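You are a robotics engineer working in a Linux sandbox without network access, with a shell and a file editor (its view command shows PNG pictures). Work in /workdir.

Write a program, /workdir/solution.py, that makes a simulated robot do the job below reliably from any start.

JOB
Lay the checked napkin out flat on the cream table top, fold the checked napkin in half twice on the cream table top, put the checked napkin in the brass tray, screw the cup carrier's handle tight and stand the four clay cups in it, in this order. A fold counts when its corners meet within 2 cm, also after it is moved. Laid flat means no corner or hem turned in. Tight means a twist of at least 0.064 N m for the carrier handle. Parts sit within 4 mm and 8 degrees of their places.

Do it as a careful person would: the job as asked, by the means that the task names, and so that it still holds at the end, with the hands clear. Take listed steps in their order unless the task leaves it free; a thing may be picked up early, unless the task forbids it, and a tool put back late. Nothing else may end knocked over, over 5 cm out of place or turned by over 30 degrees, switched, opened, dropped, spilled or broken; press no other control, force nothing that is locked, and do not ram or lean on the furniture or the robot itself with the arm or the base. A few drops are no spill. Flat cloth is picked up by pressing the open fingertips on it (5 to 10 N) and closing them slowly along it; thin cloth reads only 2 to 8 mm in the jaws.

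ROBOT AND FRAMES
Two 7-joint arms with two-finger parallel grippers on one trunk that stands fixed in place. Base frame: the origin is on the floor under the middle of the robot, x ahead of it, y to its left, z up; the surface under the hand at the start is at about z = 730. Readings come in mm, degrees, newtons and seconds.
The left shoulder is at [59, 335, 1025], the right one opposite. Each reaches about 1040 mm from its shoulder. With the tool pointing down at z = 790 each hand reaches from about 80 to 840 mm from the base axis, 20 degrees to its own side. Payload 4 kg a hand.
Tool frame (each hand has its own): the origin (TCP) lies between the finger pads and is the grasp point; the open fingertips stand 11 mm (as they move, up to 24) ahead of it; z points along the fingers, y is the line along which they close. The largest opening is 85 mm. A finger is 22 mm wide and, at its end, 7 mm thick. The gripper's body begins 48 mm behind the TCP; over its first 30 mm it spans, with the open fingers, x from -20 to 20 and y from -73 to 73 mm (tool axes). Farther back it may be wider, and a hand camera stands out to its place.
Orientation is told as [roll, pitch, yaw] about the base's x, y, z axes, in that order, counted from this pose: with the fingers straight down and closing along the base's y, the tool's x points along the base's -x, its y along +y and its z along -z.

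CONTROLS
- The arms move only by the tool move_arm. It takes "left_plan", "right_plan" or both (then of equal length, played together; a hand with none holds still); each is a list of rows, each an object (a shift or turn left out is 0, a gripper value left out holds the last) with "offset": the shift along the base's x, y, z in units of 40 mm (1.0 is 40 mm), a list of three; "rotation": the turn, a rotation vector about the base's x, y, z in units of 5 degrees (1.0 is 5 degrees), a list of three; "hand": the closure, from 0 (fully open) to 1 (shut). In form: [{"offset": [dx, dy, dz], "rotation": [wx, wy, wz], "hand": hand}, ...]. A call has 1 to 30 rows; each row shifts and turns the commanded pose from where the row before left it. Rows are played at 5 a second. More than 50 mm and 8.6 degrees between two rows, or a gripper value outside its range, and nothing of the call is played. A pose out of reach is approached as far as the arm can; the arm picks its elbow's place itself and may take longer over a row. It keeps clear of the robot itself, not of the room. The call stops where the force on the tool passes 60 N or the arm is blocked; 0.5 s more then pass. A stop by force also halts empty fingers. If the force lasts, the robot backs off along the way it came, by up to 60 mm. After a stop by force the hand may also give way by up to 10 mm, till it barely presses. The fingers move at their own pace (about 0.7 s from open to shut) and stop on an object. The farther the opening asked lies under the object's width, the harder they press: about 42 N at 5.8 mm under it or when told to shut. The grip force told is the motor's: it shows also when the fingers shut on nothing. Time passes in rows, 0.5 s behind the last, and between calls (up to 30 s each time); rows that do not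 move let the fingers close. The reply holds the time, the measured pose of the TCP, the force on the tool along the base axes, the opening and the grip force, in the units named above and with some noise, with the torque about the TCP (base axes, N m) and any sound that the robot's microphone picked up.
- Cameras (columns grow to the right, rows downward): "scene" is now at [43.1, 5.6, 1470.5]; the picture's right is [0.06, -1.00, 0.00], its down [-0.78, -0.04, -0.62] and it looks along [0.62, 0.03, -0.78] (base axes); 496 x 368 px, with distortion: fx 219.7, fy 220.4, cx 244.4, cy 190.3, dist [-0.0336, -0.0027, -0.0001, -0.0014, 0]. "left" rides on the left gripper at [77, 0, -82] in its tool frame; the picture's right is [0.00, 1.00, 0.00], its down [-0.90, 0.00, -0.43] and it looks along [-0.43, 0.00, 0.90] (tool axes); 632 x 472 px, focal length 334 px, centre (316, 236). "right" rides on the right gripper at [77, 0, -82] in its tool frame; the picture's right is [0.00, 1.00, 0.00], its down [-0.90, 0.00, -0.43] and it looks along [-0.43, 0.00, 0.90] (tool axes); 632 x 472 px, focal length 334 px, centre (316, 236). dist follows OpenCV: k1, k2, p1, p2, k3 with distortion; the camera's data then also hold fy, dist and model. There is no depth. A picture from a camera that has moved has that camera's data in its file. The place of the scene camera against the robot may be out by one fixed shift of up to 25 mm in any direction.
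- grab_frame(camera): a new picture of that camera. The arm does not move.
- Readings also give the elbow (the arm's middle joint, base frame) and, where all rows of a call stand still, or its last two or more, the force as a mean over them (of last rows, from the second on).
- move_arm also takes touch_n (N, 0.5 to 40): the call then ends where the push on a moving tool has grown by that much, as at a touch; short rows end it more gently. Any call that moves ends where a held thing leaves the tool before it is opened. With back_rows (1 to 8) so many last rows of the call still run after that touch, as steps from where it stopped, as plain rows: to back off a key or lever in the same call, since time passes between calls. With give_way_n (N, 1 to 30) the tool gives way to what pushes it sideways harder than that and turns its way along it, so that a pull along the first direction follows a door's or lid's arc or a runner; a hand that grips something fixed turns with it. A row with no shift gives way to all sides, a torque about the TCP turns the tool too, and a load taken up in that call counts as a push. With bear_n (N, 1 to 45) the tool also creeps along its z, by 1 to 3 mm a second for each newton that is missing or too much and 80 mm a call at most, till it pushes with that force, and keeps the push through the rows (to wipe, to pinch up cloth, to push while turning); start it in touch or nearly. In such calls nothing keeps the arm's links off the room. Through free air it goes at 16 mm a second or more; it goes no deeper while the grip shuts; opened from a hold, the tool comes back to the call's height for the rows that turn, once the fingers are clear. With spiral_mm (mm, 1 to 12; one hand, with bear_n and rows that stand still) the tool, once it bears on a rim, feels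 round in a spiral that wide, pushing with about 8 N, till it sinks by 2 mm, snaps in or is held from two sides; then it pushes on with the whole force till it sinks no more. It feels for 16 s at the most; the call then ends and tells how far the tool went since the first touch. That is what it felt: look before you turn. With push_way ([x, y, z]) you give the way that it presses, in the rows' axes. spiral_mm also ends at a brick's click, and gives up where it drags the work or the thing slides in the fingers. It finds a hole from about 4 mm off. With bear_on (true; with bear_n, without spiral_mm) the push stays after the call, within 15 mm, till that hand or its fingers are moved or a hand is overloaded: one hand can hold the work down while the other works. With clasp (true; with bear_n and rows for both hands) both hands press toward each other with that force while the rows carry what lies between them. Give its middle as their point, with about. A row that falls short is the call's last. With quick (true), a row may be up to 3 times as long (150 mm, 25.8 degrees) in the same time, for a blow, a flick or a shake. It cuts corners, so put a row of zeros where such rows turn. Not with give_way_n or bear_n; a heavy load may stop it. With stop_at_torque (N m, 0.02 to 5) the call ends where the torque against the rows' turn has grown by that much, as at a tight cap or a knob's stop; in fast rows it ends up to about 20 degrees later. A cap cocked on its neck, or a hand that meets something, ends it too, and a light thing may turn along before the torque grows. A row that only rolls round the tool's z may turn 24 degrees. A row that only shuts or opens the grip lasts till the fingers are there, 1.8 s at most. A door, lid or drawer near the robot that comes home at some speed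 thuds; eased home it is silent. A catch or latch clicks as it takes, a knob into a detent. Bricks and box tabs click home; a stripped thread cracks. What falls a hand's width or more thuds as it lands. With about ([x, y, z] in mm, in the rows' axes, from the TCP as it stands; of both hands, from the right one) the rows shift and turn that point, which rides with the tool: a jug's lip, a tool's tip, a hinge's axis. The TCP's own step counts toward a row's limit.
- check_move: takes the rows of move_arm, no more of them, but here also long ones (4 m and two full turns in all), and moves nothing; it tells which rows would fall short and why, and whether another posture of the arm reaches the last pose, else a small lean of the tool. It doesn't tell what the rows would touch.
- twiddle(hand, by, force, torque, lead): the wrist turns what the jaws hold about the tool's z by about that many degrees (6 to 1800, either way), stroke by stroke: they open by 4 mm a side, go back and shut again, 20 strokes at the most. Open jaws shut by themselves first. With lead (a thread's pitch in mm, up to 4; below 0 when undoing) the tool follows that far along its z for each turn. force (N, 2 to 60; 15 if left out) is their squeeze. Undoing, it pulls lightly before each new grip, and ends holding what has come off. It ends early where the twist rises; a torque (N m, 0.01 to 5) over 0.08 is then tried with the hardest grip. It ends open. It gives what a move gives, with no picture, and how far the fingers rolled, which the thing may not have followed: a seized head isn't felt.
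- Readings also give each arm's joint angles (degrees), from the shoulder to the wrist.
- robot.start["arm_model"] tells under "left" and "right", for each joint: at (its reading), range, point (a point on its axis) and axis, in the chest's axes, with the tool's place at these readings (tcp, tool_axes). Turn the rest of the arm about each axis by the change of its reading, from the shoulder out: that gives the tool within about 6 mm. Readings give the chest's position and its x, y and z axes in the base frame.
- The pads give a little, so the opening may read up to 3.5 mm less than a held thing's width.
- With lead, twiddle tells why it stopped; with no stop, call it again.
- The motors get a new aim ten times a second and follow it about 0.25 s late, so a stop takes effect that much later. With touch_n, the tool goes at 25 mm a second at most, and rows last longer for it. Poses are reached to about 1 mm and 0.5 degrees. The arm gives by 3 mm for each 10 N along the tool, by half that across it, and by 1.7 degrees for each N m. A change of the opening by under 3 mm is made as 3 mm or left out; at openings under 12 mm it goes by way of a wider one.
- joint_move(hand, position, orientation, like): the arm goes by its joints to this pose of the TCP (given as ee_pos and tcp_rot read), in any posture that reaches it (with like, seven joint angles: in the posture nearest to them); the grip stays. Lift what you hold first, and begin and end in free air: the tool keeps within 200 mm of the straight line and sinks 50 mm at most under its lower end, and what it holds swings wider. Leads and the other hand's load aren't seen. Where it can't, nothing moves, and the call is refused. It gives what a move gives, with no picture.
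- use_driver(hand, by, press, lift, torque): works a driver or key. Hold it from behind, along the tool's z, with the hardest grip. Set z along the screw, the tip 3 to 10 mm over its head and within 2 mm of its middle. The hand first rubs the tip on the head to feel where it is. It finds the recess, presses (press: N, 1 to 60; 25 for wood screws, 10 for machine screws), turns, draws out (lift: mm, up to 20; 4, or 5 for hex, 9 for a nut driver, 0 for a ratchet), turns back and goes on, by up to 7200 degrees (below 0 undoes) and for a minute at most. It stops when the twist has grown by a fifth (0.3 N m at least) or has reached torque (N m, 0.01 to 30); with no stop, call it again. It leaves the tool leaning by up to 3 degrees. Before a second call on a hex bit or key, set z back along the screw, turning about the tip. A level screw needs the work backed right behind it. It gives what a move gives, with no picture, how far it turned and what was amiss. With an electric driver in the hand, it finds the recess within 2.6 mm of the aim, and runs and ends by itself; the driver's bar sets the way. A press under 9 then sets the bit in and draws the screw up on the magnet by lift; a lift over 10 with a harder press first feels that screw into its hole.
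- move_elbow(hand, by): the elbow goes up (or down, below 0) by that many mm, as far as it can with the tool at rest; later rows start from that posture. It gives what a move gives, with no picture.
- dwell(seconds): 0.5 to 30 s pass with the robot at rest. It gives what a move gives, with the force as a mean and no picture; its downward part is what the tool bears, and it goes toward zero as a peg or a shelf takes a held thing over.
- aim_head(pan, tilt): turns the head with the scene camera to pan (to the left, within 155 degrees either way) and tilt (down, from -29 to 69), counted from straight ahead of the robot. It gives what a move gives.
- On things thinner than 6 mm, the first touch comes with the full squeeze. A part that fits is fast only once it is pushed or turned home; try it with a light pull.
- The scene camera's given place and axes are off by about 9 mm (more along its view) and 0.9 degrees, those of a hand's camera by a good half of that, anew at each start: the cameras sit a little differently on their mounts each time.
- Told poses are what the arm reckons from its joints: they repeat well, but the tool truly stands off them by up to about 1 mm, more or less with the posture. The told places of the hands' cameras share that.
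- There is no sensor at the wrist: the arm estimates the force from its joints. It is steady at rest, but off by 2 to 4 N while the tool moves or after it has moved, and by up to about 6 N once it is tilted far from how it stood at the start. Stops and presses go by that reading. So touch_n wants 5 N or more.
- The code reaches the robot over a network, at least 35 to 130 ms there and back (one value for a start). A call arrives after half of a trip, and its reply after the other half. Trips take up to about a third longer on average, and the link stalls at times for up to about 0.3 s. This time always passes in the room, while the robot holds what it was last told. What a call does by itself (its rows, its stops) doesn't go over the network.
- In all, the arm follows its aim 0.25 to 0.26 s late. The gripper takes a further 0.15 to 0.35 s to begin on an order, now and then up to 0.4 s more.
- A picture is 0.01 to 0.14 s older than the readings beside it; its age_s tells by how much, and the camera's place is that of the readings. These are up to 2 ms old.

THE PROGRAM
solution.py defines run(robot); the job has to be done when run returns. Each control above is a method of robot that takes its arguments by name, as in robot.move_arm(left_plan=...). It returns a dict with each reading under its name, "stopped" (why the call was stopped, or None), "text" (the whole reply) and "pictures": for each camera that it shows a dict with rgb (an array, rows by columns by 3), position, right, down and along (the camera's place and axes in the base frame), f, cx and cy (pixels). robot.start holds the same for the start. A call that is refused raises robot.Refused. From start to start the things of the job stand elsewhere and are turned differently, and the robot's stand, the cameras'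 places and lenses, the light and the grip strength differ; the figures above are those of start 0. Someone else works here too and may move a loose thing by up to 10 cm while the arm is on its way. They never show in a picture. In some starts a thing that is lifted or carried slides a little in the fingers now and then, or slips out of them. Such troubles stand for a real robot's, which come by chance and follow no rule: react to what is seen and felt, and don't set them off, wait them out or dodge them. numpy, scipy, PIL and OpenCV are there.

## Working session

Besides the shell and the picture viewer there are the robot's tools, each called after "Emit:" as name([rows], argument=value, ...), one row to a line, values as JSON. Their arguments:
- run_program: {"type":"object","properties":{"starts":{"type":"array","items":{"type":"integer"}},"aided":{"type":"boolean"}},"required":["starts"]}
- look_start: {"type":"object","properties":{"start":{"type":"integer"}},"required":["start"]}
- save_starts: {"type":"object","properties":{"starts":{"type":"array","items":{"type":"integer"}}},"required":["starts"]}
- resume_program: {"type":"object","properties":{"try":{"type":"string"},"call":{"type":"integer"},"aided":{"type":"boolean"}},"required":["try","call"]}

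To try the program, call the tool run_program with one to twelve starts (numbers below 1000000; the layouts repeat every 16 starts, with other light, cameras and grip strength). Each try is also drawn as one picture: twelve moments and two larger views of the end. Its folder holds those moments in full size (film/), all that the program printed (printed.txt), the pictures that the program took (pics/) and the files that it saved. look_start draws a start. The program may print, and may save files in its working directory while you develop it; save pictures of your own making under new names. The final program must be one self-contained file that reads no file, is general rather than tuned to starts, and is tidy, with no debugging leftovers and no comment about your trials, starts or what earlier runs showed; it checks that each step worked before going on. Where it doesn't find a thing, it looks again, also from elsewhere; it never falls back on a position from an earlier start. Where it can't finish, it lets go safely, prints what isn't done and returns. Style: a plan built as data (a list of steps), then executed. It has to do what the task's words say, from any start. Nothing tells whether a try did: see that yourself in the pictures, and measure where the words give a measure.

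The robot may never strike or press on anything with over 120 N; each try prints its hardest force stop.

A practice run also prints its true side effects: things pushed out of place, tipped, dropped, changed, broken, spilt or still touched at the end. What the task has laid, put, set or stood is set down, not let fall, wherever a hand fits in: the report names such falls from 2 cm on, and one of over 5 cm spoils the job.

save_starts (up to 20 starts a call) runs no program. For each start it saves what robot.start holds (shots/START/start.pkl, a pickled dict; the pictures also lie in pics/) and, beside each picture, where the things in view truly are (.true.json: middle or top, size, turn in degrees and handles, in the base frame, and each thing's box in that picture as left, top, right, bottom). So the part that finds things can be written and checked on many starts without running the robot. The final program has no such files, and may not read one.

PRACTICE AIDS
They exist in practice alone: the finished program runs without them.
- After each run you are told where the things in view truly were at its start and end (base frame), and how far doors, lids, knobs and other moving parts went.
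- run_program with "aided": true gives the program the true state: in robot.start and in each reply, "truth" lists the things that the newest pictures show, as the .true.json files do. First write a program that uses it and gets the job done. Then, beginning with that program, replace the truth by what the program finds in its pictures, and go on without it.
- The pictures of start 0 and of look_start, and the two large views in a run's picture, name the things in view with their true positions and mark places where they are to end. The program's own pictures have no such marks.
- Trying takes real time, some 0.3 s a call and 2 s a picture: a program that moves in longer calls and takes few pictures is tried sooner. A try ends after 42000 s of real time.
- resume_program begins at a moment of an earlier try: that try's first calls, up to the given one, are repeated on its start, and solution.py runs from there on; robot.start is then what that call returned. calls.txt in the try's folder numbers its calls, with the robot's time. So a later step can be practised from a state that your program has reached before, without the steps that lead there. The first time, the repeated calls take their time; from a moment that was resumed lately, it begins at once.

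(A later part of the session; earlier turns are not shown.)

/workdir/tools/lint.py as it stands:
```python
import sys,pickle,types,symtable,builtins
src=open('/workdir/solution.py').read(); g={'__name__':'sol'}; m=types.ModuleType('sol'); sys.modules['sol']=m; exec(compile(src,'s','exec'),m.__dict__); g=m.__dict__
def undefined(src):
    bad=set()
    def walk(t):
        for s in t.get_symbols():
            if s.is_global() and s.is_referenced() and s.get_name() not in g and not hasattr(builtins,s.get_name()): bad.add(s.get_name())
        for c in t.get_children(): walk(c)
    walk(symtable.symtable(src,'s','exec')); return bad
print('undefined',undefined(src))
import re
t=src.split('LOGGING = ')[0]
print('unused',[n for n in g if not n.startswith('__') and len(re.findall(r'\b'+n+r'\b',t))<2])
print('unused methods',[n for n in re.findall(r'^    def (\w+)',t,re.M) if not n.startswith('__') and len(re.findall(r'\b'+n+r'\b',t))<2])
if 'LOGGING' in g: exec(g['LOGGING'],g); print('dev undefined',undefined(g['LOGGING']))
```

Emit:
run_program(starts=[1000,1001,1002,1003,1004,1005,1006,1007,1008,1009], aided=false)

```text
start 1000: the program ran to its end; ended at 1815 s after 758 calls; force stops 0; side effects: none; picture: runs/094_start1000/film.png
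truly, at the start (base frame, mm): checked napkin middle [649.0, 126.0, 745.0], its own corners [[698.0, 231.0, 731.0], [612.0, 155.0, 731.0], [624.0, -7.0, 731.0], [697.0, 106.0, 730.0]], 17% lying open; cream table top top [620.0, 110.0, 730.0], turned -90.0 degrees; tea tray top [592.0, -179.0, 734.0], turned -87.0 degrees; cup carrier middle [416.0, 447.0, 753.0], turned 73.0 degrees; clay tea cup middle [661.0, 404.0, 762.0], turned -86.0 degrees; clay tea cup middle [561.0, 418.0, 762.0], turned -88.0 degrees; clay tea cup middle [645.0, 258.0, 762.0], turned 23.0 degrees; clay tea cup middle [659.0, 512.0, 762.0], turned 65.0 degrees; carrier handle middle [574.0, 346.0, 793.0], turned -110.0 degrees; carrier leaflet middle [817.0, 341.0, 863.0], turned -91.0 degrees; brass tray middle [592.0, -179.0, 741.0], turned -87.0 degrees
truly, at the end (base frame, mm): checked napkin middle [458.0, 1.0, 733.0], its own corners [[361.0, 153.0, 735.0], [606.0, 161.0, 739.0], [624.0, -157.0, 731.0], [357.0, -160.0, 740.0]], 81% lying open; cream table top top [620.0, 110.0, 730.0], turned -90.0 degrees; tea tray top [814.0, -236.0, 734.0], turned -90.0 degrees; cup carrier middle [416.0, 447.0, 753.0], turned 73.0 degrees; clay tea cup middle [661.0, 404.0, 762.0], turned -86.0 degrees; clay tea cup middle [561.0, 418.0, 762.0], turned -88.0 degrees; clay tea cup middle [645.0, 258.0, 762.0], turned 23.0 degrees; clay tea cup middle [659.0, 512.0, 762.0], turned 65.0 degrees; carrier handle middle [574.0, 346.0, 793.0], turned -110.0 degrees; carrier leaflet middle [817.0, 341.0, 863.0], turned -91.0 degrees
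truly, parts that move: microwave door turns from 0 (shut) to 100 (open) degrees: 0 at the start, 0 to 0 on the way, 0 at the end; microwave turntable turns from 0 (shut) to 90 (open) degrees: 0 at the start, 0 to 0 on the way, 0 at the end
Taking the napkin again: the jaws have not caught the napkin.
Taking the napkin again: the jaws have not caught the napkin.
Could not fold the napkin in half again: its corners do not meet.
Taking the napkin again: the jaws have not caught the napkin.
Could not fold the napkin in half again: its corners do not meet.
Could not lay the napkin out flat: the napkin does not lie flat.
Could not lay the napkin out flat: the napkin does not lie flat.
Taking the napkin again: the left hand fell short of [427.0, -10.0, 790.0].
Taking the napkin again: the left hand fell short of [422.0, -11.0, 790.0].
Taking the napkin again: the left hand fell short of [456.0, -38.0, 790.0].
Could not lay the napkin out flat: the arm was stopped: stopped in row 13 (left hand): the arm was blocked (upper arm on something outside); the commanded pose is now the measured one.
Taking the napkin again: the napkin has slipped out of a hand.
Could not lay the napkin out flat: the napkin does not lie flat.
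Not done: lay the napkin out flat; fold the napkin in half; fold the napkin in half again; draw the tray up; put the napkin in the tray; slide the tray back to its place; make room round the carrier; stand the handle on the carrier's stud; screw the handle tight; stand the four cups in the carrier.

start 1001: the program ran to its end; ended at 1255 s after 519 calls; force stops 0; side effects: none; picture: runs/094_start1001/film.png
truly, at the start (base frame, mm): checked napkin middle [563.0, -7.0, 747.0], its own corners [[653.0, 74.0, 731.0], [541.0, 18.0, 731.0], [473.0, -99.0, 731.0], [600.0, -28.0, 743.0]], 17% lying open; cream table top top [620.0, 10.0, 730.0], turned -90.0 degrees; tea tray top [584.0, -310.0, 734.0], turned -92.0 degrees; cup carrier middle [439.0, 369.0, 753.0], turned 89.0 degrees; clay tea cup middle [656.0, 198.0, 762.0], turned 112.0 degrees; clay tea cup middle [397.0, 129.0, 762.0], turned -122.0 degrees; clay tea cup middle [622.0, 421.0, 762.0], turned -34.0 degrees; clay tea cup middle [596.0, 301.0, 762.0], turned -21.0 degrees; carrier handle middle [561.0, 209.0, 793.0], turned -86.0 degrees; brass tray middle [584.0, -310.0, 741.0], turned -92.0 degrees; carrier leaflet middle [819.0, 250.0, 863.0], turned -90.0 degrees
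truly, at the end (base frame, mm): checked napkin middle [578.0, -309.0, 737.0], its own corners [[654.0, -397.0, 735.0], [653.0, -389.0, 746.0], [661.0, -386.0, 742.0], [657.0, -392.0, 738.0]], 26% lying open; cream table top top [620.0, 10.0, 730.0], turned -90.0 degrees; tea tray top [582.0, -308.0, 734.0], turned -91.0 degrees; cup carrier middle [439.0, 345.0, 753.0], turned 85.0 degrees; clay tea cup middle [392.0, 305.0, 771.0], turned 112.0 degrees; clay tea cup middle [399.0, 392.0, 771.0], turned -104.0 degrees; clay tea cup middle [487.0, 383.0, 771.0], turned 16.0 degrees; clay tea cup middle [478.0, 298.0, 771.0], turned -17.0 degrees; carrier handle middle [439.0, 345.0, 828.0], turned -79.0 degrees; brass tray middle [582.0, -308.0, 741.0], turned -91.0 degrees; carrier leaflet middle [819.0, 250.0, 863.0], turned -90.0 degrees; microwave door middle [578.0, -704.0, 1051.0], turned to 0.0 degrees (shut 0.0, open 100.0)
truly, parts that move: microwave door turns from 0 (shut) to 100 (open) degrees: 0 at the start, 0 to 0 on the way, 0 at the end
Could not fold the napkin in half again: its corners do not meet.
Taking the napkin again: the jaws have not caught the napkin.
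Taking the napkin again: the jaws have not caught the napkin.
Could not fold the napkin in half again: its corners do not meet.
Taking the napkin again: the jaws have not caught the napkin.
Taking the napkin again: the jaws have not caught the napkin.
Could not fold the napkin in half again: its corners do not meet.
The job is done.

start 1002: the program ran to its end; ended at 499 s after 187 calls; force stops 0; side effects: none; picture: runs/094_start1002/film.png
truly, at the start (base frame, mm): checked napkin middle [714.0, 108.0, 747.0], its own corners [[762.0, 208.0, 731.0], [676.0, 130.0, 731.0], [692.0, -19.0, 731.0], [771.0, 94.0, 731.0]], 17% lying open; cream table top top [720.0, 110.0, 730.0], turned -90.0 degrees; tea tray top [674.0, -184.0, 734.0], turned -95.0 degrees; cup carrier middle [520.0, 447.0, 753.0], turned -84.0 degrees; clay tea cup middle [667.0, 460.0, 762.0], turned -32.0 degrees; clay tea cup middle [638.0, 277.0, 762.0], turned 129.0 degrees; clay tea cup middle [691.0, 544.0, 762.0], turned 3.0 degrees; clay tea cup middle [769.0, 431.0, 762.0], turned -90.0 degrees; carrier handle middle [686.0, 376.0, 793.0], turned -61.0 degrees
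truly, at the end (base frame, mm): checked napkin middle [678.0, -179.0, 737.0], its own corners [[756.0, -264.0, 746.0], [762.0, -257.0, 742.0], [765.0, -256.0, 738.0], [755.0, -262.0, 735.0]], 25% lying open; cream table top top [720.0, 110.0, 730.0], turned -90.0 degrees; tea tray top [676.0, -182.0, 734.0], turned -94.0 degrees; cup carrier middle [518.0, 446.0, 753.0], turned -87.0 degrees; clay tea cup middle [472.0, 486.0, 771.0], turned -51.0 degrees; clay tea cup middle [557.0, 491.0, 771.0], turned 139.0 degrees; clay tea cup middle [563.0, 405.0, 771.0], turned 54.0 degrees; clay tea cup middle [477.0, 401.0, 771.0], turned -11.0 degrees; carrier handle middle [518.0, 446.0, 828.0], turned -54.0 degrees; brass tray middle [676.0, -182.0, 741.0], turned -94.0 degrees; carrier leaflet middle [920.0, 338.0, 863.0], turned -88.0 degrees; microwave door middle [678.0, -604.0, 1051.0], turned to 0.0 degrees (shut 0.0, open 100.0)
truly, parts that move: microwave door turns from 0 (shut) to 100 (open) degrees: 0 at the start, 0 to 0 on the way, 0 at the end; microwave turntable turns from 0 (shut) to 90 (open) degrees: 0 at the start, 0 to 0 on the way, 0 at the end
The job is done.

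start 1003: the program ran to its end; ended at 3397 s after 1582 calls; force stops 0; side effects: none; picture: runs/094_start1003/film.png
truly, at the start (base frame, mm): checked napkin middle [575.0, -41.0, 747.0], its own corners [[631.0, 60.0, 732.0], [563.0, 3.0, 731.0], [529.0, -154.0, 731.0], [625.0, -52.0, 730.0]], 16% lying open; cream table top top [670.0, 10.0, 730.0], turned -90.0 degrees; tea tray top [586.0, -285.0, 734.0], turned -94.0 degrees; cup carrier middle [461.0, 318.0, 753.0], turned -93.0 degrees; clay tea cup middle [603.0, 367.0, 762.0], turned -19.0 degrees; clay tea cup middle [527.0, 126.0, 762.0], turned 125.0 degrees; clay tea cup middle [691.0, 411.0, 762.0], turned -93.0 degrees; clay tea cup middle [608.0, 238.0, 762.0], turned -110.0 degrees; carrier handle middle [692.0, 230.0, 793.0], turned -94.0 degrees; brass tray middle [586.0, -285.0, 741.0], turned -94.0 degrees; carrier leaflet middle [874.0, 260.0, 863.0], turned -91.0 degrees
truly, at the end (base frame, mm): checked napkin middle [562.0, -97.0, 733.0], its own corners [[406.0, 78.0, 731.0], [715.0, 49.0, 731.0], [722.0, -270.0, 739.0], [413.0, -245.0, 743.0]], 89% lying open; cream table top top [670.0, 10.0, 730.0], turned -90.0 degrees; tea tray top [864.0, -336.0, 734.0], turned -90.0 degrees; cup carrier middle [461.0, 318.0, 753.0], turned -93.0 degrees; clay tea cup middle [603.0, 367.0, 762.0], turned -19.0 degrees; clay tea cup middle [527.0, 126.0, 762.0], turned 125.0 degrees; clay tea cup middle [691.0, 411.0, 762.0], turned -93.0 degrees; clay tea cup middle [608.0, 238.0, 762.0], turned -110.0 degrees; carrier handle middle [692.0, 230.0, 793.0], turned -94.0 degrees; carrier leaflet middle [874.0, 260.0, 863.0], turned -91.0 degrees
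truly, parts that move: microwave turntable turns from 0 (shut) to 90 (open) degrees: 0 at the start, 0 to 0 on the way, 0 at the end; microwave door turns from 0 (shut) to 100 (open) degrees: 0 at the start, 0 to 0 on the way, 0 at the end
Could not put the napkin in the tray: its corners do not meet.
Could not fold the napkin in half again: its corners do not meet.
Could not fold the napkin in half: its corners do not meet.
Could not fold the napkin in half again: its corners do not meet.
Taking the napkin again: the left hand fell short of [726.0, -229.0, 733.0].
Could not fold the napkin in half again: its corners do not meet.
Taking the napkin again: the napkin has slipped out of a hand.
Taking the napkin again: the left hand fell short of [476.0, -125.0, 790.0].
Could not fold the napkin in half again: its corners do not meet.
Could not lay the napkin out flat: the napkin does not lie flat.
Could not lay the napkin out flat: the napkin does not lie flat.
Could not lay the napkin out flat: the napkin does not lie flat.
Could not lay the napkin out flat: the napkin does not lie flat.
Not done: lay the napkin out flat; fold the napkin in half; fold the napkin in half again; draw the tray up; put the napkin in the tray; slide the tray back to its place; make room round the carrier; stand the handle on the carrier's stud; screw the handle tight; stand the four cups in the carrier.

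start 1004: the program ran to its end; ended at 1554 s after 639 calls; force stops 0; side effects: none; picture: runs/094_start1004/film.png
truly, at the start (base frame, mm): checked napkin middle [635.0, -46.0, 745.0], its own corners [[686.0, 45.0, 739.0], [601.0, -22.0, 730.0], [592.0, -165.0, 731.0], [683.0, -87.0, 731.0]], 18% lying open; cream table top top [670.0, 10.0, 730.0], turned -90.0 degrees; tea tray top [530.0, -292.0, 734.0], turned -93.0 degrees; cup carrier middle [454.0, 344.0, 753.0], turned -88.0 degrees; clay tea cup middle [598.0, 387.0, 762.0], turned -34.0 degrees; clay tea cup middle [491.0, 127.0, 762.0], turned 82.0 degrees; clay tea cup middle [702.0, 420.0, 762.0], turned -94.0 degrees; clay tea cup middle [696.0, 313.0, 762.0], turned -77.0 degrees; carrier handle middle [625.0, 265.0, 793.0], turned -101.0 degrees; brass tray middle [530.0, -292.0, 741.0], turned -93.0 degrees; carrier leaflet middle [855.0, 209.0, 863.0], turned -87.0 degrees
truly, at the end (base frame, mm): checked napkin middle [529.0, -287.0, 738.0], its own corners [[605.0, -373.0, 738.0], [606.0, -368.0, 756.0], [608.0, -368.0, 747.0], [606.0, -361.0, 748.0]], 25% lying open; cream table top top [670.0, 10.0, 730.0], turned -90.0 degrees; tea tray top [531.0, -290.0, 734.0], turned -93.0 degrees; cup carrier middle [454.0, 343.0, 753.0], turned -88.0 degrees; clay tea cup middle [494.0, 386.0, 771.0], turned -52.0 degrees; clay tea cup middle [497.0, 300.0, 771.0], turned 112.0 degrees; clay tea cup middle [412.0, 299.0, 771.0], turned -174.0 degrees; clay tea cup middle [410.0, 383.0, 771.0], turned -75.0 degrees; carrier handle middle [454.0, 343.0, 828.0], turned -91.0 degrees; brass tray middle [531.0, -290.0, 741.0], turned -93.0 degrees; carrier leaflet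 middle [855.0, 209.0, 863.0], turned -87.0 degrees; microwave door middle [628.0, -704.0, 1051.0], turned to 0.0 degrees (shut 0.0, open 100.0)
truly, parts that move: microwave turntable turns from 0 (shut) to 90 (open) degrees: 0 at the start, 0 to 0 on the way, 0 at the end; microwave door turns from 0 (shut) to 100 (open) degrees: 0 at the start, 0 to 0 on the way, 0 at the end
Taking the napkin again: the jaws have not caught the napkin.
Taking the napkin again: the jaws have not caught the napkin.
Could not fold the napkin in half again: its corners do not meet.
Could not lay the napkin out flat: the napkin does not lie flat.
Could not lay the napkin out flat: the napkin does not lie flat.
Could not stand the four cups in the carrier: it is not in the jaws.
Could not stand the four cups in the carrier: the fallen thing does not stand on its foot.
The job is done.

start 1005: the program ran to its end; ended at 572 s after 226 calls; force stops 0; side effects: none; picture: runs/094_start1005/film.png
truly, at the start (base frame, mm): checked napkin middle [630.0, -26.0, 745.0], its own corners [[655.0, 87.0, 731.0], [609.0, -13.0, 731.0], [612.0, -164.0, 731.0], [681.0, -33.0, 733.0]], 17% lying open; cream table top top [670.0, 10.0, 730.0], turned -90.0 degrees; tea tray top [526.0, -305.0, 734.0], turned -96.0 degrees; cup carrier middle [438.0, 324.0, 753.0], turned 120.0 degrees; clay tea cup middle [603.0, 351.0, 762.0], turned -76.0 degrees; clay tea cup middle [633.0, 266.0, 762.0], turned -173.0 degrees; clay tea cup middle [690.0, 412.0, 762.0], turned 100.0 degrees; clay tea cup middle [633.0, 162.0, 762.0], turned -141.0 degrees; carrier handle middle [712.0, 255.0, 793.0], turned -69.0 degrees; brass tray middle [526.0, -305.0, 741.0], turned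 -96.0 degrees; carrier leaflet middle [869.0, 240.0, 863.0], turned -89.0 degrees
truly, at the end (base frame, mm): checked napkin middle [526.0, -296.0, 737.0], its own corners [[597.0, -385.0, 753.0], [596.0, -384.0, 744.0], [607.0, -379.0, 742.0], [598.0, -385.0, 736.0]], 26% lying open; cream table top top [670.0, 10.0, 730.0], turned -90.0 degrees; tea tray top [527.0, -301.0, 734.0], turned -95.0 degrees; cup carrier middle [439.0, 325.0, 753.0], turned 120.0 degrees; clay tea cup middle [381.0, 340.0, 771.0], turned -135.0 degrees; clay tea cup middle [453.0, 384.0, 771.0], turned -134.0 degrees; clay tea cup middle [497.0, 309.0, 771.0], turned 130.0 degrees; clay tea cup middle [423.0, 267.0, 771.0], turned -91.0 degrees; carrier handle middle [439.0, 325.0, 828.0], turned -61.0 degrees; brass tray middle [527.0, -301.0, 741.0], turned -95.0 degrees; carrier leaflet middle [869.0, 240.0, 863.0], turned -89.0 degrees; microwave door middle [628.0, -704.0, 1051.0], turned to 0.0 degrees (shut 0.0, open 100.0)
truly, parts that move: microwave turntable turns from 0 (shut) to 90 (open) degrees: 0 at the start, 0 to 0 on the way, 0 at the end; microwave door turns from 0 (shut) to 100 (open) degrees: 0 at the start, 0 to 0 on the way, 0 at the end
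Taking the napkin again: the jaws have not caught the napkin.
The job is done.

start 1006: the program ran to its end; ended at 669 s after 259 calls; force stops 0; side effects: none; picture: runs/094_start1006/film.png
truly, at the start (base frame, mm): checked napkin middle [690.0, 59.0, 742.0], its own corners [[718.0, 172.0, 732.0], [648.0, 79.0, 730.0], [696.0, -72.0, 751.0], [766.0, 63.0, 731.0]], 18% lying open; cream table top top [720.0, 110.0, 730.0], turned -90.0 degrees; tea tray top [598.0, -199.0, 734.0], turned -88.0 degrees; cup carrier middle [528.0, 394.0, 753.0], turned 71.0 degrees; clay tea cup middle [678.0, 523.0, 762.0], turned -88.0 degrees; clay tea cup middle [740.0, 287.0, 762.0], turned 80.0 degrees; clay tea cup middle [762.0, 541.0, 762.0], turned -91.0 degrees; clay tea cup middle [728.0, 426.0, 762.0], turned -177.0 degrees; carrier handle middle [659.0, 287.0, 793.0], turned -89.0 degrees; brass tray middle [598.0, -199.0, 741.0], turned -88.0 degrees; carrier leaflet middle [919.0, 350.0, 863.0], turned -90.0 degrees
truly, at the end (base frame, mm): checked napkin middle [597.0, -195.0, 737.0], its own corners [[677.0, -274.0, 749.0], [682.0, -271.0, 735.0], [683.0, -271.0, 738.0], [682.0, -269.0, 745.0]], 26% lying open; cream table top top [720.0, 110.0, 730.0], turned -90.0 degrees; tea tray top [599.0, -195.0, 734.0], turned -88.0 degrees; cup carrier middle [528.0, 394.0, 753.0], turned 70.0 degrees; clay tea cup middle [502.0, 448.0, 771.0], turned 102.0 degrees; clay tea cup middle [473.0, 369.0, 771.0], turned 60.0 degrees; clay tea cup middle [582.0, 420.0, 771.0], turned 20.0 degrees; clay tea cup middle [552.0, 340.0, 771.0], turned 152.0 degrees; carrier handle middle [528.0, 394.0, 828.0], turned -81.0 degrees; brass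 tray middle [599.0, -195.0, 741.0], turned -88.0 degrees; carrier leaflet middle [919.0, 350.0, 863.0], turned -90.0 degrees; microwave door middle [678.0, -604.0, 1051.0], turned to 0.0 degrees (shut 0.0, open 100.0)
truly, parts that move: microwave door turns from 0 (shut) to 100 (open) degrees: 0 at the start, 0 to 0 on the way, 0 at the end; microwave turntable turns from 0 (shut) to 90 (open) degrees: 0 at the start, 0 to 0 on the way, 0 at the end
Could not fold the napkin in half again: its corners do not meet.
The job is done.

start 1007: the program ran to its end; ended at 701 s after 292 calls; force stops 0; side effects: none; picture: runs/094_start1007/film.png
truly, at the start (base frame, mm): checked napkin middle [682.0, 38.0, 747.0], its own corners [[744.0, 132.0, 733.0], [653.0, 67.0, 730.0], [629.0, -72.0, 731.0], [755.0, 23.0, 730.0]], 18% lying open; cream table top top [670.0, 60.0, 730.0], turned -90.0 degrees; tea tray top [623.0, -257.0, 734.0], turned -98.0 degrees; cup carrier middle [445.0, 386.0, 753.0], turned -5.0 degrees; clay tea cup middle [617.0, 466.0, 762.0], turned 12.0 degrees; clay tea cup middle [615.0, 366.0, 762.0], turned -51.0 degrees; clay tea cup middle [715.0, 497.0, 762.0], turned -43.0 degrees; clay tea cup middle [598.0, 252.0, 762.0], turned 58.0 degrees; carrier handle middle [704.0, 325.0, 793.0], turned -96.0 degrees; brass tray middle [623.0, -257.0, 741.0], turned -98.0 degrees
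truly, at the end (base frame, mm): checked napkin middle [624.0, -245.0, 738.0], its own corners [[691.0, -331.0, 748.0], [696.0, -332.0, 737.0], [708.0, -327.0, 739.0], [695.0, -330.0, 742.0]], 26% lying open; cream table top top [670.0, 60.0, 730.0], turned -90.0 degrees; tea tray top [624.0, -254.0, 734.0], turned -97.0 degrees; cup carrier middle [445.0, 386.0, 753.0], turned -10.0 degrees; clay tea cup middle [494.0, 422.0, 771.0], turned 42.0 degrees; clay tea cup middle [396.0, 350.0, 771.0], turned -60.0 degrees; clay tea cup middle [480.0, 337.0, 771.0], turned -4.0 degrees; clay tea cup middle [409.0, 434.0, 771.0], turned 64.0 degrees; carrier handle middle [445.0, 386.0, 828.0], turned -90.0 degrees; brass tray middle [624.0, -254.0, 741.0], turned -97.0 degrees; carrier leaflet middle [871.0, 286.0, 863.0], turned -90.0 degrees; microwave door middle [628.0, -654.0, 1051.0], turned to 0.0 degrees (shut 0.0, open 100.0)
truly, parts that move: microwave door turns from 0 (shut) to 100 (open) degrees: 0 at the start, 0 to 0 on the way, 0 at the end; microwave turntable turns from 0 (shut) to 90 (open) degrees: 0 at the start, 0 to 0 on the way, 0 at the end
Could not fold the napkin in half again: its corners do not meet.
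The job is done.

start 1008: the program ran to its end; ended at 1460 s after 615 calls; force stops 0; side effects: none; picture: runs/094_start1008/film.png
truly, at the start (base frame, mm): checked napkin middle [735.0, -15.0, 744.0], its own corners [[762.0, 96.0, 731.0], [695.0, 3.0, 730.0], [736.0, -142.0, 731.0], [808.0, 0.0, 731.0]], 18% lying open; cream table top top [720.0, 10.0, 730.0], turned -90.0 degrees; tea tray top [664.0, -310.0, 734.0], turned -96.0 degrees; cup carrier middle [507.0, 379.0, 753.0], turned -86.0 degrees; clay tea cup middle [649.0, 368.0, 762.0], turned -130.0 degrees; clay tea cup middle [615.0, 230.0, 762.0], turned 62.0 degrees; clay tea cup middle [718.0, 151.0, 762.0], turned 53.0 degrees; clay tea cup middle [741.0, 395.0, 762.0], turned -174.0 degrees; carrier handle middle [739.0, 288.0, 793.0], turned -99.0 degrees; brass tray middle [664.0, -310.0, 741.0], turned -96.0 degrees
truly, at the end (base frame, mm): checked napkin middle [660.0, -307.0, 738.0], its own corners [[730.0, -396.0, 748.0], [725.0, -399.0, 750.0], [724.0, -404.0, 736.0], [734.0, -392.0, 742.0]], 26% lying open; cream table top top [720.0, 10.0, 730.0], turned -90.0 degrees; tea tray top [666.0, -308.0, 734.0], turned -96.0 degrees; cup carrier middle [506.0, 344.0, 753.0], turned -86.0 degrees; clay tea cup middle [649.0, 368.0, 762.0], turned -130.0 degrees; clay tea cup middle [546.0, 390.0, 771.0], turned 72.0 degrees; clay tea cup middle [554.0, 24.0, 753.0], turned 9.0 degrees; clay tea cup middle [460.0, 384.0, 771.0], turned -171.0 degrees; carrier handle middle [506.0, 344.0, 828.0], turned -99.0 degrees; brass tray middle [666.0, -308.0, 741.0], turned -96.0 degrees; carrier leaflet middle [921.0, 254.0, 863.0], turned -89.0 degrees;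 microwave door middle [678.0, -704.0, 1051.0], turned to 0.0 degrees (shut 0.0, open 100.0)
truly, parts that move: microwave turntable turns from 0 (shut) to 90 (open) degrees: 0 at the start, 0 to 0 on the way, 0 at the end; microwave door turns from 0 (shut) to 100 (open) degrees: 0 at the start, 0 to 0 on the way, 0 at the end
Could not fold the napkin in half again: its corners do not meet.
Taking the napkin again: the left hand fell short of [548.0, -159.0, 790.0].
Could not fold the napkin in half again: its corners do not meet.
Taking the napkin again: the jaws have not caught the napkin.
Could not stand the four cups in the carrier: the arm was stopped: stopped in row 5 (left hand): the held thing left the tool; the commanded pose is now the measured one.
Could not stand the four cups in the carrier: the arm was stopped: stopped in row 8 (left hand): the arm was blocked (upper arm on something outside); the commanded pose is now the measured one.
Could not stand the four cups in the carrier: the arm was stopped: stopped in row 9 (left hand): the arm was blocked (upper arm on something outside); the commanded pose is now the measured one.
Could not stand the four cups in the carrier: the arm was stopped: stopped in row 9 (left hand): the arm was blocked (upper arm on something outside); the commanded pose is now the measured one.
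Could not stand the four cups in the carrier: the arm was stopped: stopped in row 9 (left hand): the arm was blocked (upper arm on something outside); the commanded pose is now the measured one.
Could not stand the four cups in the carrier: the arm was stopped: stopped in row 8 (left hand): the arm was blocked (upper arm on something outside); the commanded pose is now the measured one.
Could not stand the four cups in the carrier: the arm was stopped: stopped in row 9 (left hand): the arm was blocked (upper arm on something outside); the commanded pose is now the measured one.
Could not stand the four cups in the carrier: the arm was stopped: stopped in row 9 (left hand): the arm was blocked (upper arm on something outside); the commanded pose is now the measured one.
Could not stand the four cups in the carrier: the arm was stopped: stopped in row 8 (left hand): the arm was blocked (upper arm on something outside); the commanded pose is now the measured one.
Could not stand the four cups in the carrier: the arm was stopped: stopped in row 9 (left hand): the arm was blocked (upper arm on something outside); the commanded pose is now the measured one.
Not done: stand the four cups in the carrier.

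start 1009: the program ran to its end; ended at 1772 s after 777 calls; force stops 0; side effects: none; picture: runs/094_start1009/film.png
truly, at the start (base frame, mm): checked napkin middle [676.0, -50.0, 746.0], its own corners [[720.0, 57.0, 738.0], [650.0, -24.0, 730.0], [648.0, -169.0, 757.0], [760.0, -65.0, 732.0]], 19% lying open; cream table top top [670.0, 10.0, 730.0], turned -90.0 degrees; tea tray top [555.0, -289.0, 734.0], turned -81.0 degrees; cup carrier middle [465.0, 384.0, 753.0], turned 96.0 degrees; clay tea cup middle [615.0, 265.0, 762.0], turned -154.0 degrees; clay tea cup middle [611.0, 405.0, 762.0], turned 141.0 degrees; clay tea cup middle [710.0, 442.0, 762.0], turned -91.0 degrees; clay tea cup middle [716.0, 275.0, 762.0], turned -89.0 degrees; carrier handle middle [675.0, 160.0, 793.0], turned -57.0 degrees; brass tray middle [555.0, -289.0, 741.0], turned -81.0 degrees
truly, at the end (base frame, mm): checked napkin middle [441.0, -119.0, 736.0], its own corners [[421.0, -300.0, 740.0], [581.0, -128.0, 731.0], [395.0, 110.0, 739.0], [568.0, -134.0, 750.0]], 41% lying open; cream table top top [670.0, 10.0, 730.0], turned -90.0 degrees; cup carrier middle [465.0, 384.0, 753.0], turned 96.0 degrees; clay tea cup middle [615.0, 265.0, 762.0], turned -154.0 degrees; clay tea cup middle [611.0, 405.0, 762.0], turned 141.0 degrees; clay tea cup middle [710.0, 442.0, 762.0], turned -91.0 degrees; clay tea cup middle [716.0, 275.0, 762.0], turned -89.0 degrees; carrier handle middle [675.0, 160.0, 793.0], turned -57.0 degrees; carrier leaflet middle [864.0, 215.0, 863.0], turned -88.0 degrees
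truly, parts that move: microwave turntable turns from 0 (shut) to 90 (open) degrees: 0 at the start, 0 to 0 on the way, 0 at the end; microwave door turns from 0 (shut) to 100 (open) degrees: 0 at the start, 0 to 0 on the way, 0 at the end
Could not put the napkin in the tray: its corners do not meet.
Could not fold the napkin in half again: its corners do not meet.
Could not fold the napkin in half again: its corners do not meet.
Taking the napkin again: the jaws have not caught the napkin.
Taking the napkin again: the jaws have not caught the napkin.
Taking the napkin again: the jaws have not caught the napkin.
Could not lay the napkin out flat: the napkin does not lie flat.
Taking the napkin again: the left hand fell short of [866.0, -106.0, 790.0].
Could not lay the napkin out flat: the napkin does not lie flat.
Taking the napkin again: the left hand fell short of [581.0, -74.0, 790.0].
Could not lay the napkin out flat: the arm was stopped: stopped in row 19 (left hand): the arm was blocked (upper arm on something outside); the commanded pose is now the measured one.
Taking the napkin again: the left hand fell short of [471.0, -265.0, 790.0].
Taking the napkin again: the left hand fell short of [478.0, -269.0, 790.0].
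Could not lay the napkin out flat: the napkin does not lie flat.
Not done: lay the napkin out flat; fold the napkin in half; fold the napkin in half again; draw the tray up; put the napkin in the tray; slide the tray back to its place; make room round the carrier; stand the handle on the carrier's stud; screw the handle tight; stand the four cups in the carrier.
```

```bash
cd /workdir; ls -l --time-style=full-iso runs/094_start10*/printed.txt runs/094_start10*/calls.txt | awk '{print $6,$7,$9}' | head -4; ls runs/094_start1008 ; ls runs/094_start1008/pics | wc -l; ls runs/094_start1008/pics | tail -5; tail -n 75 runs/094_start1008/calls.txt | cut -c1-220
```

```text
1970-01-01 00:00:00.000000000 runs/094_start1000/calls.txt
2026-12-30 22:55:54.249167894 runs/094_start1000/printed.txt
1970-01-01 00:00:00.000000000 runs/094_start1001/calls.txt
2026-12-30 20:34:35.993937797 runs/094_start1001/printed.txt
calls.txt
film
film.png
pics
printed.txt
solution.py
282
665_left.png
667_left.json
667_left.png
669_left.json
669_left.png
541 1307.6 s move_arm
542 1309.6 s move_arm
543 1314.1 s joint_move
544 1315.7 s move_arm
545 1315.9 s grab_frame
546 1319.5 s move_arm
547 1319.6 s grab_frame
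548 1321.9 s move_arm
549 1322.1 s grab_frame
550 1326.8 s move_arm
551 1327.0 s grab_frame
552 1330.2 s move_arm
553 1332.6 s move_arm
554 1334.1 s move_arm
555 1336.5 s move_arm
556 1338.7 s move_arm
557 1343.1 s joint_move
558 1344.8 s move_arm
559 1345.0 s grab_frame
560 1348.7 s move_arm
561 1348.8 s grab_frame
562 1351.1 s move_arm
563 1351.2 s grab_frame
564 1355.9 s move_arm
565 1356.0 s grab_frame
566 1359.0 s move_arm
567 1361.5 s move_arm
568 1363.1 s move_arm
569 1365.9 s move_arm
570 1367.0 s move_arm
571 1369.2 s move_arm
572 1373.6 s joint_move
573 1375.1 s move_arm
574 1375.2 s grab_frame
575 1378.9 s move_arm
576 1379.0 s grab_frame
577 1381.2 s move_arm
578 1381.4 s grab_frame
579 1385.9 s move_arm
580 1386.1 s grab_frame
581 1389.3 s move_arm
582 1391.8 s move_arm
583 1393.3 s move_arm
584 1395.7 s move_arm
585 1396.5 s move_arm
586 1398.7 s move_arm
587 1403.1 s joint_move
588 1404.8 s move_arm
589 1404.9 s grab_frame
590 1408.7 s move_arm
591 1408.8 s grab_frame
592 1411.0 s move_arm
593 1411.2 s grab_frame
594 1415.8 s move_arm
595 1416.0 s grab_frame
596 1419.2 s move_arm
597 1421.6 s move_arm
598 1423.2 s move_arm
599 1425.6 s move_arm
600 1427.8 s move_arm
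601 1432.2 s joint_move
602 1433.6 s move_arm
603 1433.8 s grab_frame
604 1437.3 s move_arm
605 1437.5 s grab_frame
606 1439.4 s move_arm
607 1439.5 s grab_frame
608 1444.0 s move_arm
609 1444.1 s grab_frame
610 1447.2 s move_arm
611 1449.9 s move_arm
612 1451.3 s move_arm
613 1453.7 s move_arm
614 1456.0 s move_arm
615 1460.4 s joint_move
```

```bash
cd /workdir && ls -la solution.py && cmp solution.py src/solution_094.txt && echo same; python3 tools/lint.py | tail -5; python3 -c "import ast;ast.parse(open('/workdir/solution.py').read());print('ok')"; ls runs | grep 094; grep -n "GAP_ON_TABLE\|GAP_IN_TRAY" solution.py
```

```text
-rw-r--r-- 1 agent agent 93260 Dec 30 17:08 solution.py
same
undefined set()
unused []
unused methods []
ok
094_start1000
094_start1001
094_start1002
094_start1003
094_start1004
094_start1005
094_start1006
094_start1007
094_start1008
094_start1009
1009:GAP_IN_STRIP, GAP_ON_TABLE, GAP_IN_TRAY = 17.5, 17.2, 20.0
1478:    check_fold(cell, 2, end + [83, 0, 0], GAP_ON_TABLE)
1519:    check_fold(cell, 2, middle + TRAY_FLOOR * UP, GAP_IN_TRAY)
1536:    if cell.folds == 2 and corners_meet(cell, 2, GAP_ON_TABLE + 2):
```

```bash
cd /workdir && ls runs/094_start1000 runs/094_start1000/film; for s in 1000 1001 1002 1003 1004 1005 1006 1007 1008 1009; do echo "=== $s"; cat runs/094_start$s/printed.txt | cut -c1-200 | head -40; done
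```

```text
runs/094_start1000:
calls.txt
film
film.png
pics
printed.txt
solution.py

runs/094_start1000/film:
00_0s.png
01_55s.png
02_112s.png
03_182s.png
04_290s.png
05_458s.png
06_636s.png
07_829s.png
08_1023s.png
09_1259s.png
10_1549s.png
11_1815s.png
=== 1000
Taking the napkin again: the jaws have not caught the napkin.
Taking the napkin again: the jaws have not caught the napkin.
Could not fold the napkin in half again: its corners do not meet.
Taking the napkin again: the jaws have not caught the napkin.
Could not fold the napkin in half again: its corners do not meet.
Could not lay the napkin out flat: the napkin does not lie flat.
Could not lay the napkin out flat: the napkin does not lie flat.
Taking the napkin again: the left hand fell short of [427.0, -10.0, 790.0].
Taking the napkin again: the left hand fell short of [422.0, -11.0, 790.0].
Taking the napkin again: the left hand fell short of [456.0, -38.0, 790.0].
Could not lay the napkin out flat: the arm was stopped: stopped in row 13 (left hand): the arm was blocked (upper arm on something outside); the commanded pose is now the measured one.
Taking the napkin again: the napkin has slipped out of a hand.
Could not lay the napkin out flat: the napkin does not lie flat.
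Not done: lay the napkin out flat; fold the napkin in half; fold the napkin in half again; draw the tray up; put the napkin in the tray; slide the tray back to its place; make room round the carrier; 
=== 1001
Could not fold the napkin in half again: its corners do not meet.
Taking the napkin again: the jaws have not caught the napkin.
Taking the napkin again: the jaws have not caught the napkin.
Could not fold the napkin in half again: its corners do not meet.
Taking the napkin again: the jaws have not caught the napkin.
Taking the napkin again: the jaws have not caught the napkin.
Could not fold the napkin in half again: its corners do not meet.
The job is done.
=== 1002
The job is done.
=== 1003
Could not put the napkin in the tray: its corners do not meet.
Could not fold the napkin in half again: its corners do not meet.
Could not fold the napkin in half: its corners do not meet.
Could not fold the napkin in half again: its corners do not meet.
Taking the napkin again: the left hand fell short of [726.0, -229.0, 733.0].
Could not fold the napkin in half again: its corners do not meet.
Taking the napkin again: the napkin has slipped out of a hand.
Taking the napkin again: the left hand fell short of [476.0, -125.0, 790.0].
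Could not fold the napkin in half again: its corners do not meet.
Could not lay the napkin out flat: the napkin does not lie flat.
Could not lay the napkin out flat: the napkin does not lie flat.
Could not lay the napkin out flat: the napkin does not lie flat.
Could not lay the napkin out flat: the napkin does not lie flat.
Not done: lay the napkin out flat; fold the napkin in half; fold the napkin in half again; draw the tray up; put the napkin in the tray; slide the tray back to its place; make room round the carrier; 
=== 1004
Taking the napkin again: the jaws have not caught the napkin.
Taking the napkin again: the jaws have not caught the napkin.
Could not fold the napkin in half again: its corners do not meet.
Could not lay the napkin out flat: the napkin does not lie flat.
Could not lay the napkin out flat: the napkin does not lie flat.
Could not stand the four cups in the carrier: it is not in the jaws.
Could not stand the four cups in the carrier: the fallen thing does not stand on its foot.
The job is done.
=== 1005
Taking the napkin again: the jaws have not caught the napkin.
The job is done.
=== 1006
Could not fold the napkin in half again: its corners do not meet.
The job is done.
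=== 1007
Could not fold the napkin in half again: its corners do not meet.
The job is done.
=== 1008
Could not fold the napkin in half again: its corners do not meet.
Taking the napkin again: the left hand fell short of [548.0, -159.0, 790.0].
Could not fold the napkin in half again: its corners do not meet.
Taking the napkin again: the jaws have not caught the napkin.
Could not stand the four cups in the carrier: the arm was stopped: stopped in row 5 (left hand): the held thing left the tool; the commanded pose is now the measured one.
Could not stand the four cups in the carrier: the arm was stopped: stopped in row 8 (left hand): the arm was blocked (upper arm on something outside); the commanded pose is now the measured one.
Could not stand the four cups in the carrier: the arm was stopped: stopped in row 9 (left hand): the arm was blocked (upper arm on something outside); the commanded pose is now the measured one.
Could not stand the four cups in the carrier: the arm was stopped: stopped in row 9 (left hand): the arm was blocked (upper arm on something outside); the commanded pose is now the measured one.
Could not stand the four cups in the carrier: the arm was stopped: stopped in row 9 (left hand): the arm was blocked (upper arm on something outside); the commanded pose is now the measured one.
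Could not stand the four cups in the carrier: the arm was stopped: stopped in row 8 (left hand): the arm was blocked (upper arm on something outside); the commanded pose is now the measured one.
Could not stand the four cups in the carrier: the arm was stopped: stopped in row 9 (left hand): the arm was blocked (upper arm on something outside); the commanded pose is now the measured one.
Could not stand the four cups in the carrier: the arm was stopped: stopped in row 9 (left hand): the arm was blocked (upper arm on something outside); the commanded pose is now the measured one.
Could not stand the four cups in the carrier: the arm was stopped: stopped in row 8 (left hand): the arm was blocked (upper arm on something outside); the commanded pose is now the measured one.
Could not stand the four cups in the carrier: the arm was stopped: stopped in row 9 (left hand): the arm was blocked (upper arm on something outside); the commanded pose is now the measured one.
Not done: stand the four cups in the carrier.
=== 1009
Could not put the napkin in the tray: its corners do not meet.
Could not fold the napkin in half again: its corners do not meet.
Could not fold the napkin in half again: its corners do not meet.
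Taking the napkin again: the jaws have not caught the napkin.
Taking the napkin again: the jaws have not caught the napkin.
Taking the napkin again: the jaws have not caught the napkin.
Could not lay the napkin out flat: the napkin does not lie flat.
Taking the napkin again: the left hand fell short of [866.0, -106.0, 790.0].
Could not lay the napkin out flat: the napkin does not lie flat.
Taking the napkin again: the left hand fell short of [581.0, -74.0, 790.0].
Could not lay the napkin out flat: the arm was stopped: stopped in row 19 (left hand): the arm was blocked (upper arm on something outside); the commanded pose is now the measured one.
Taking the napkin again: the left hand fell short of [471.0, -265.0, 790.0].
Taking the napkin again: the left hand fell short of [478.0, -269.0, 790.0].
Could not lay the napkin out flat: the napkin does not lie flat.
Not done: lay the napkin out flat; fold the napkin in half; fold the napkin in half again; draw the tray up; put the napkin in the tray; slide the tray back to its place; make room round the carrier; 
```

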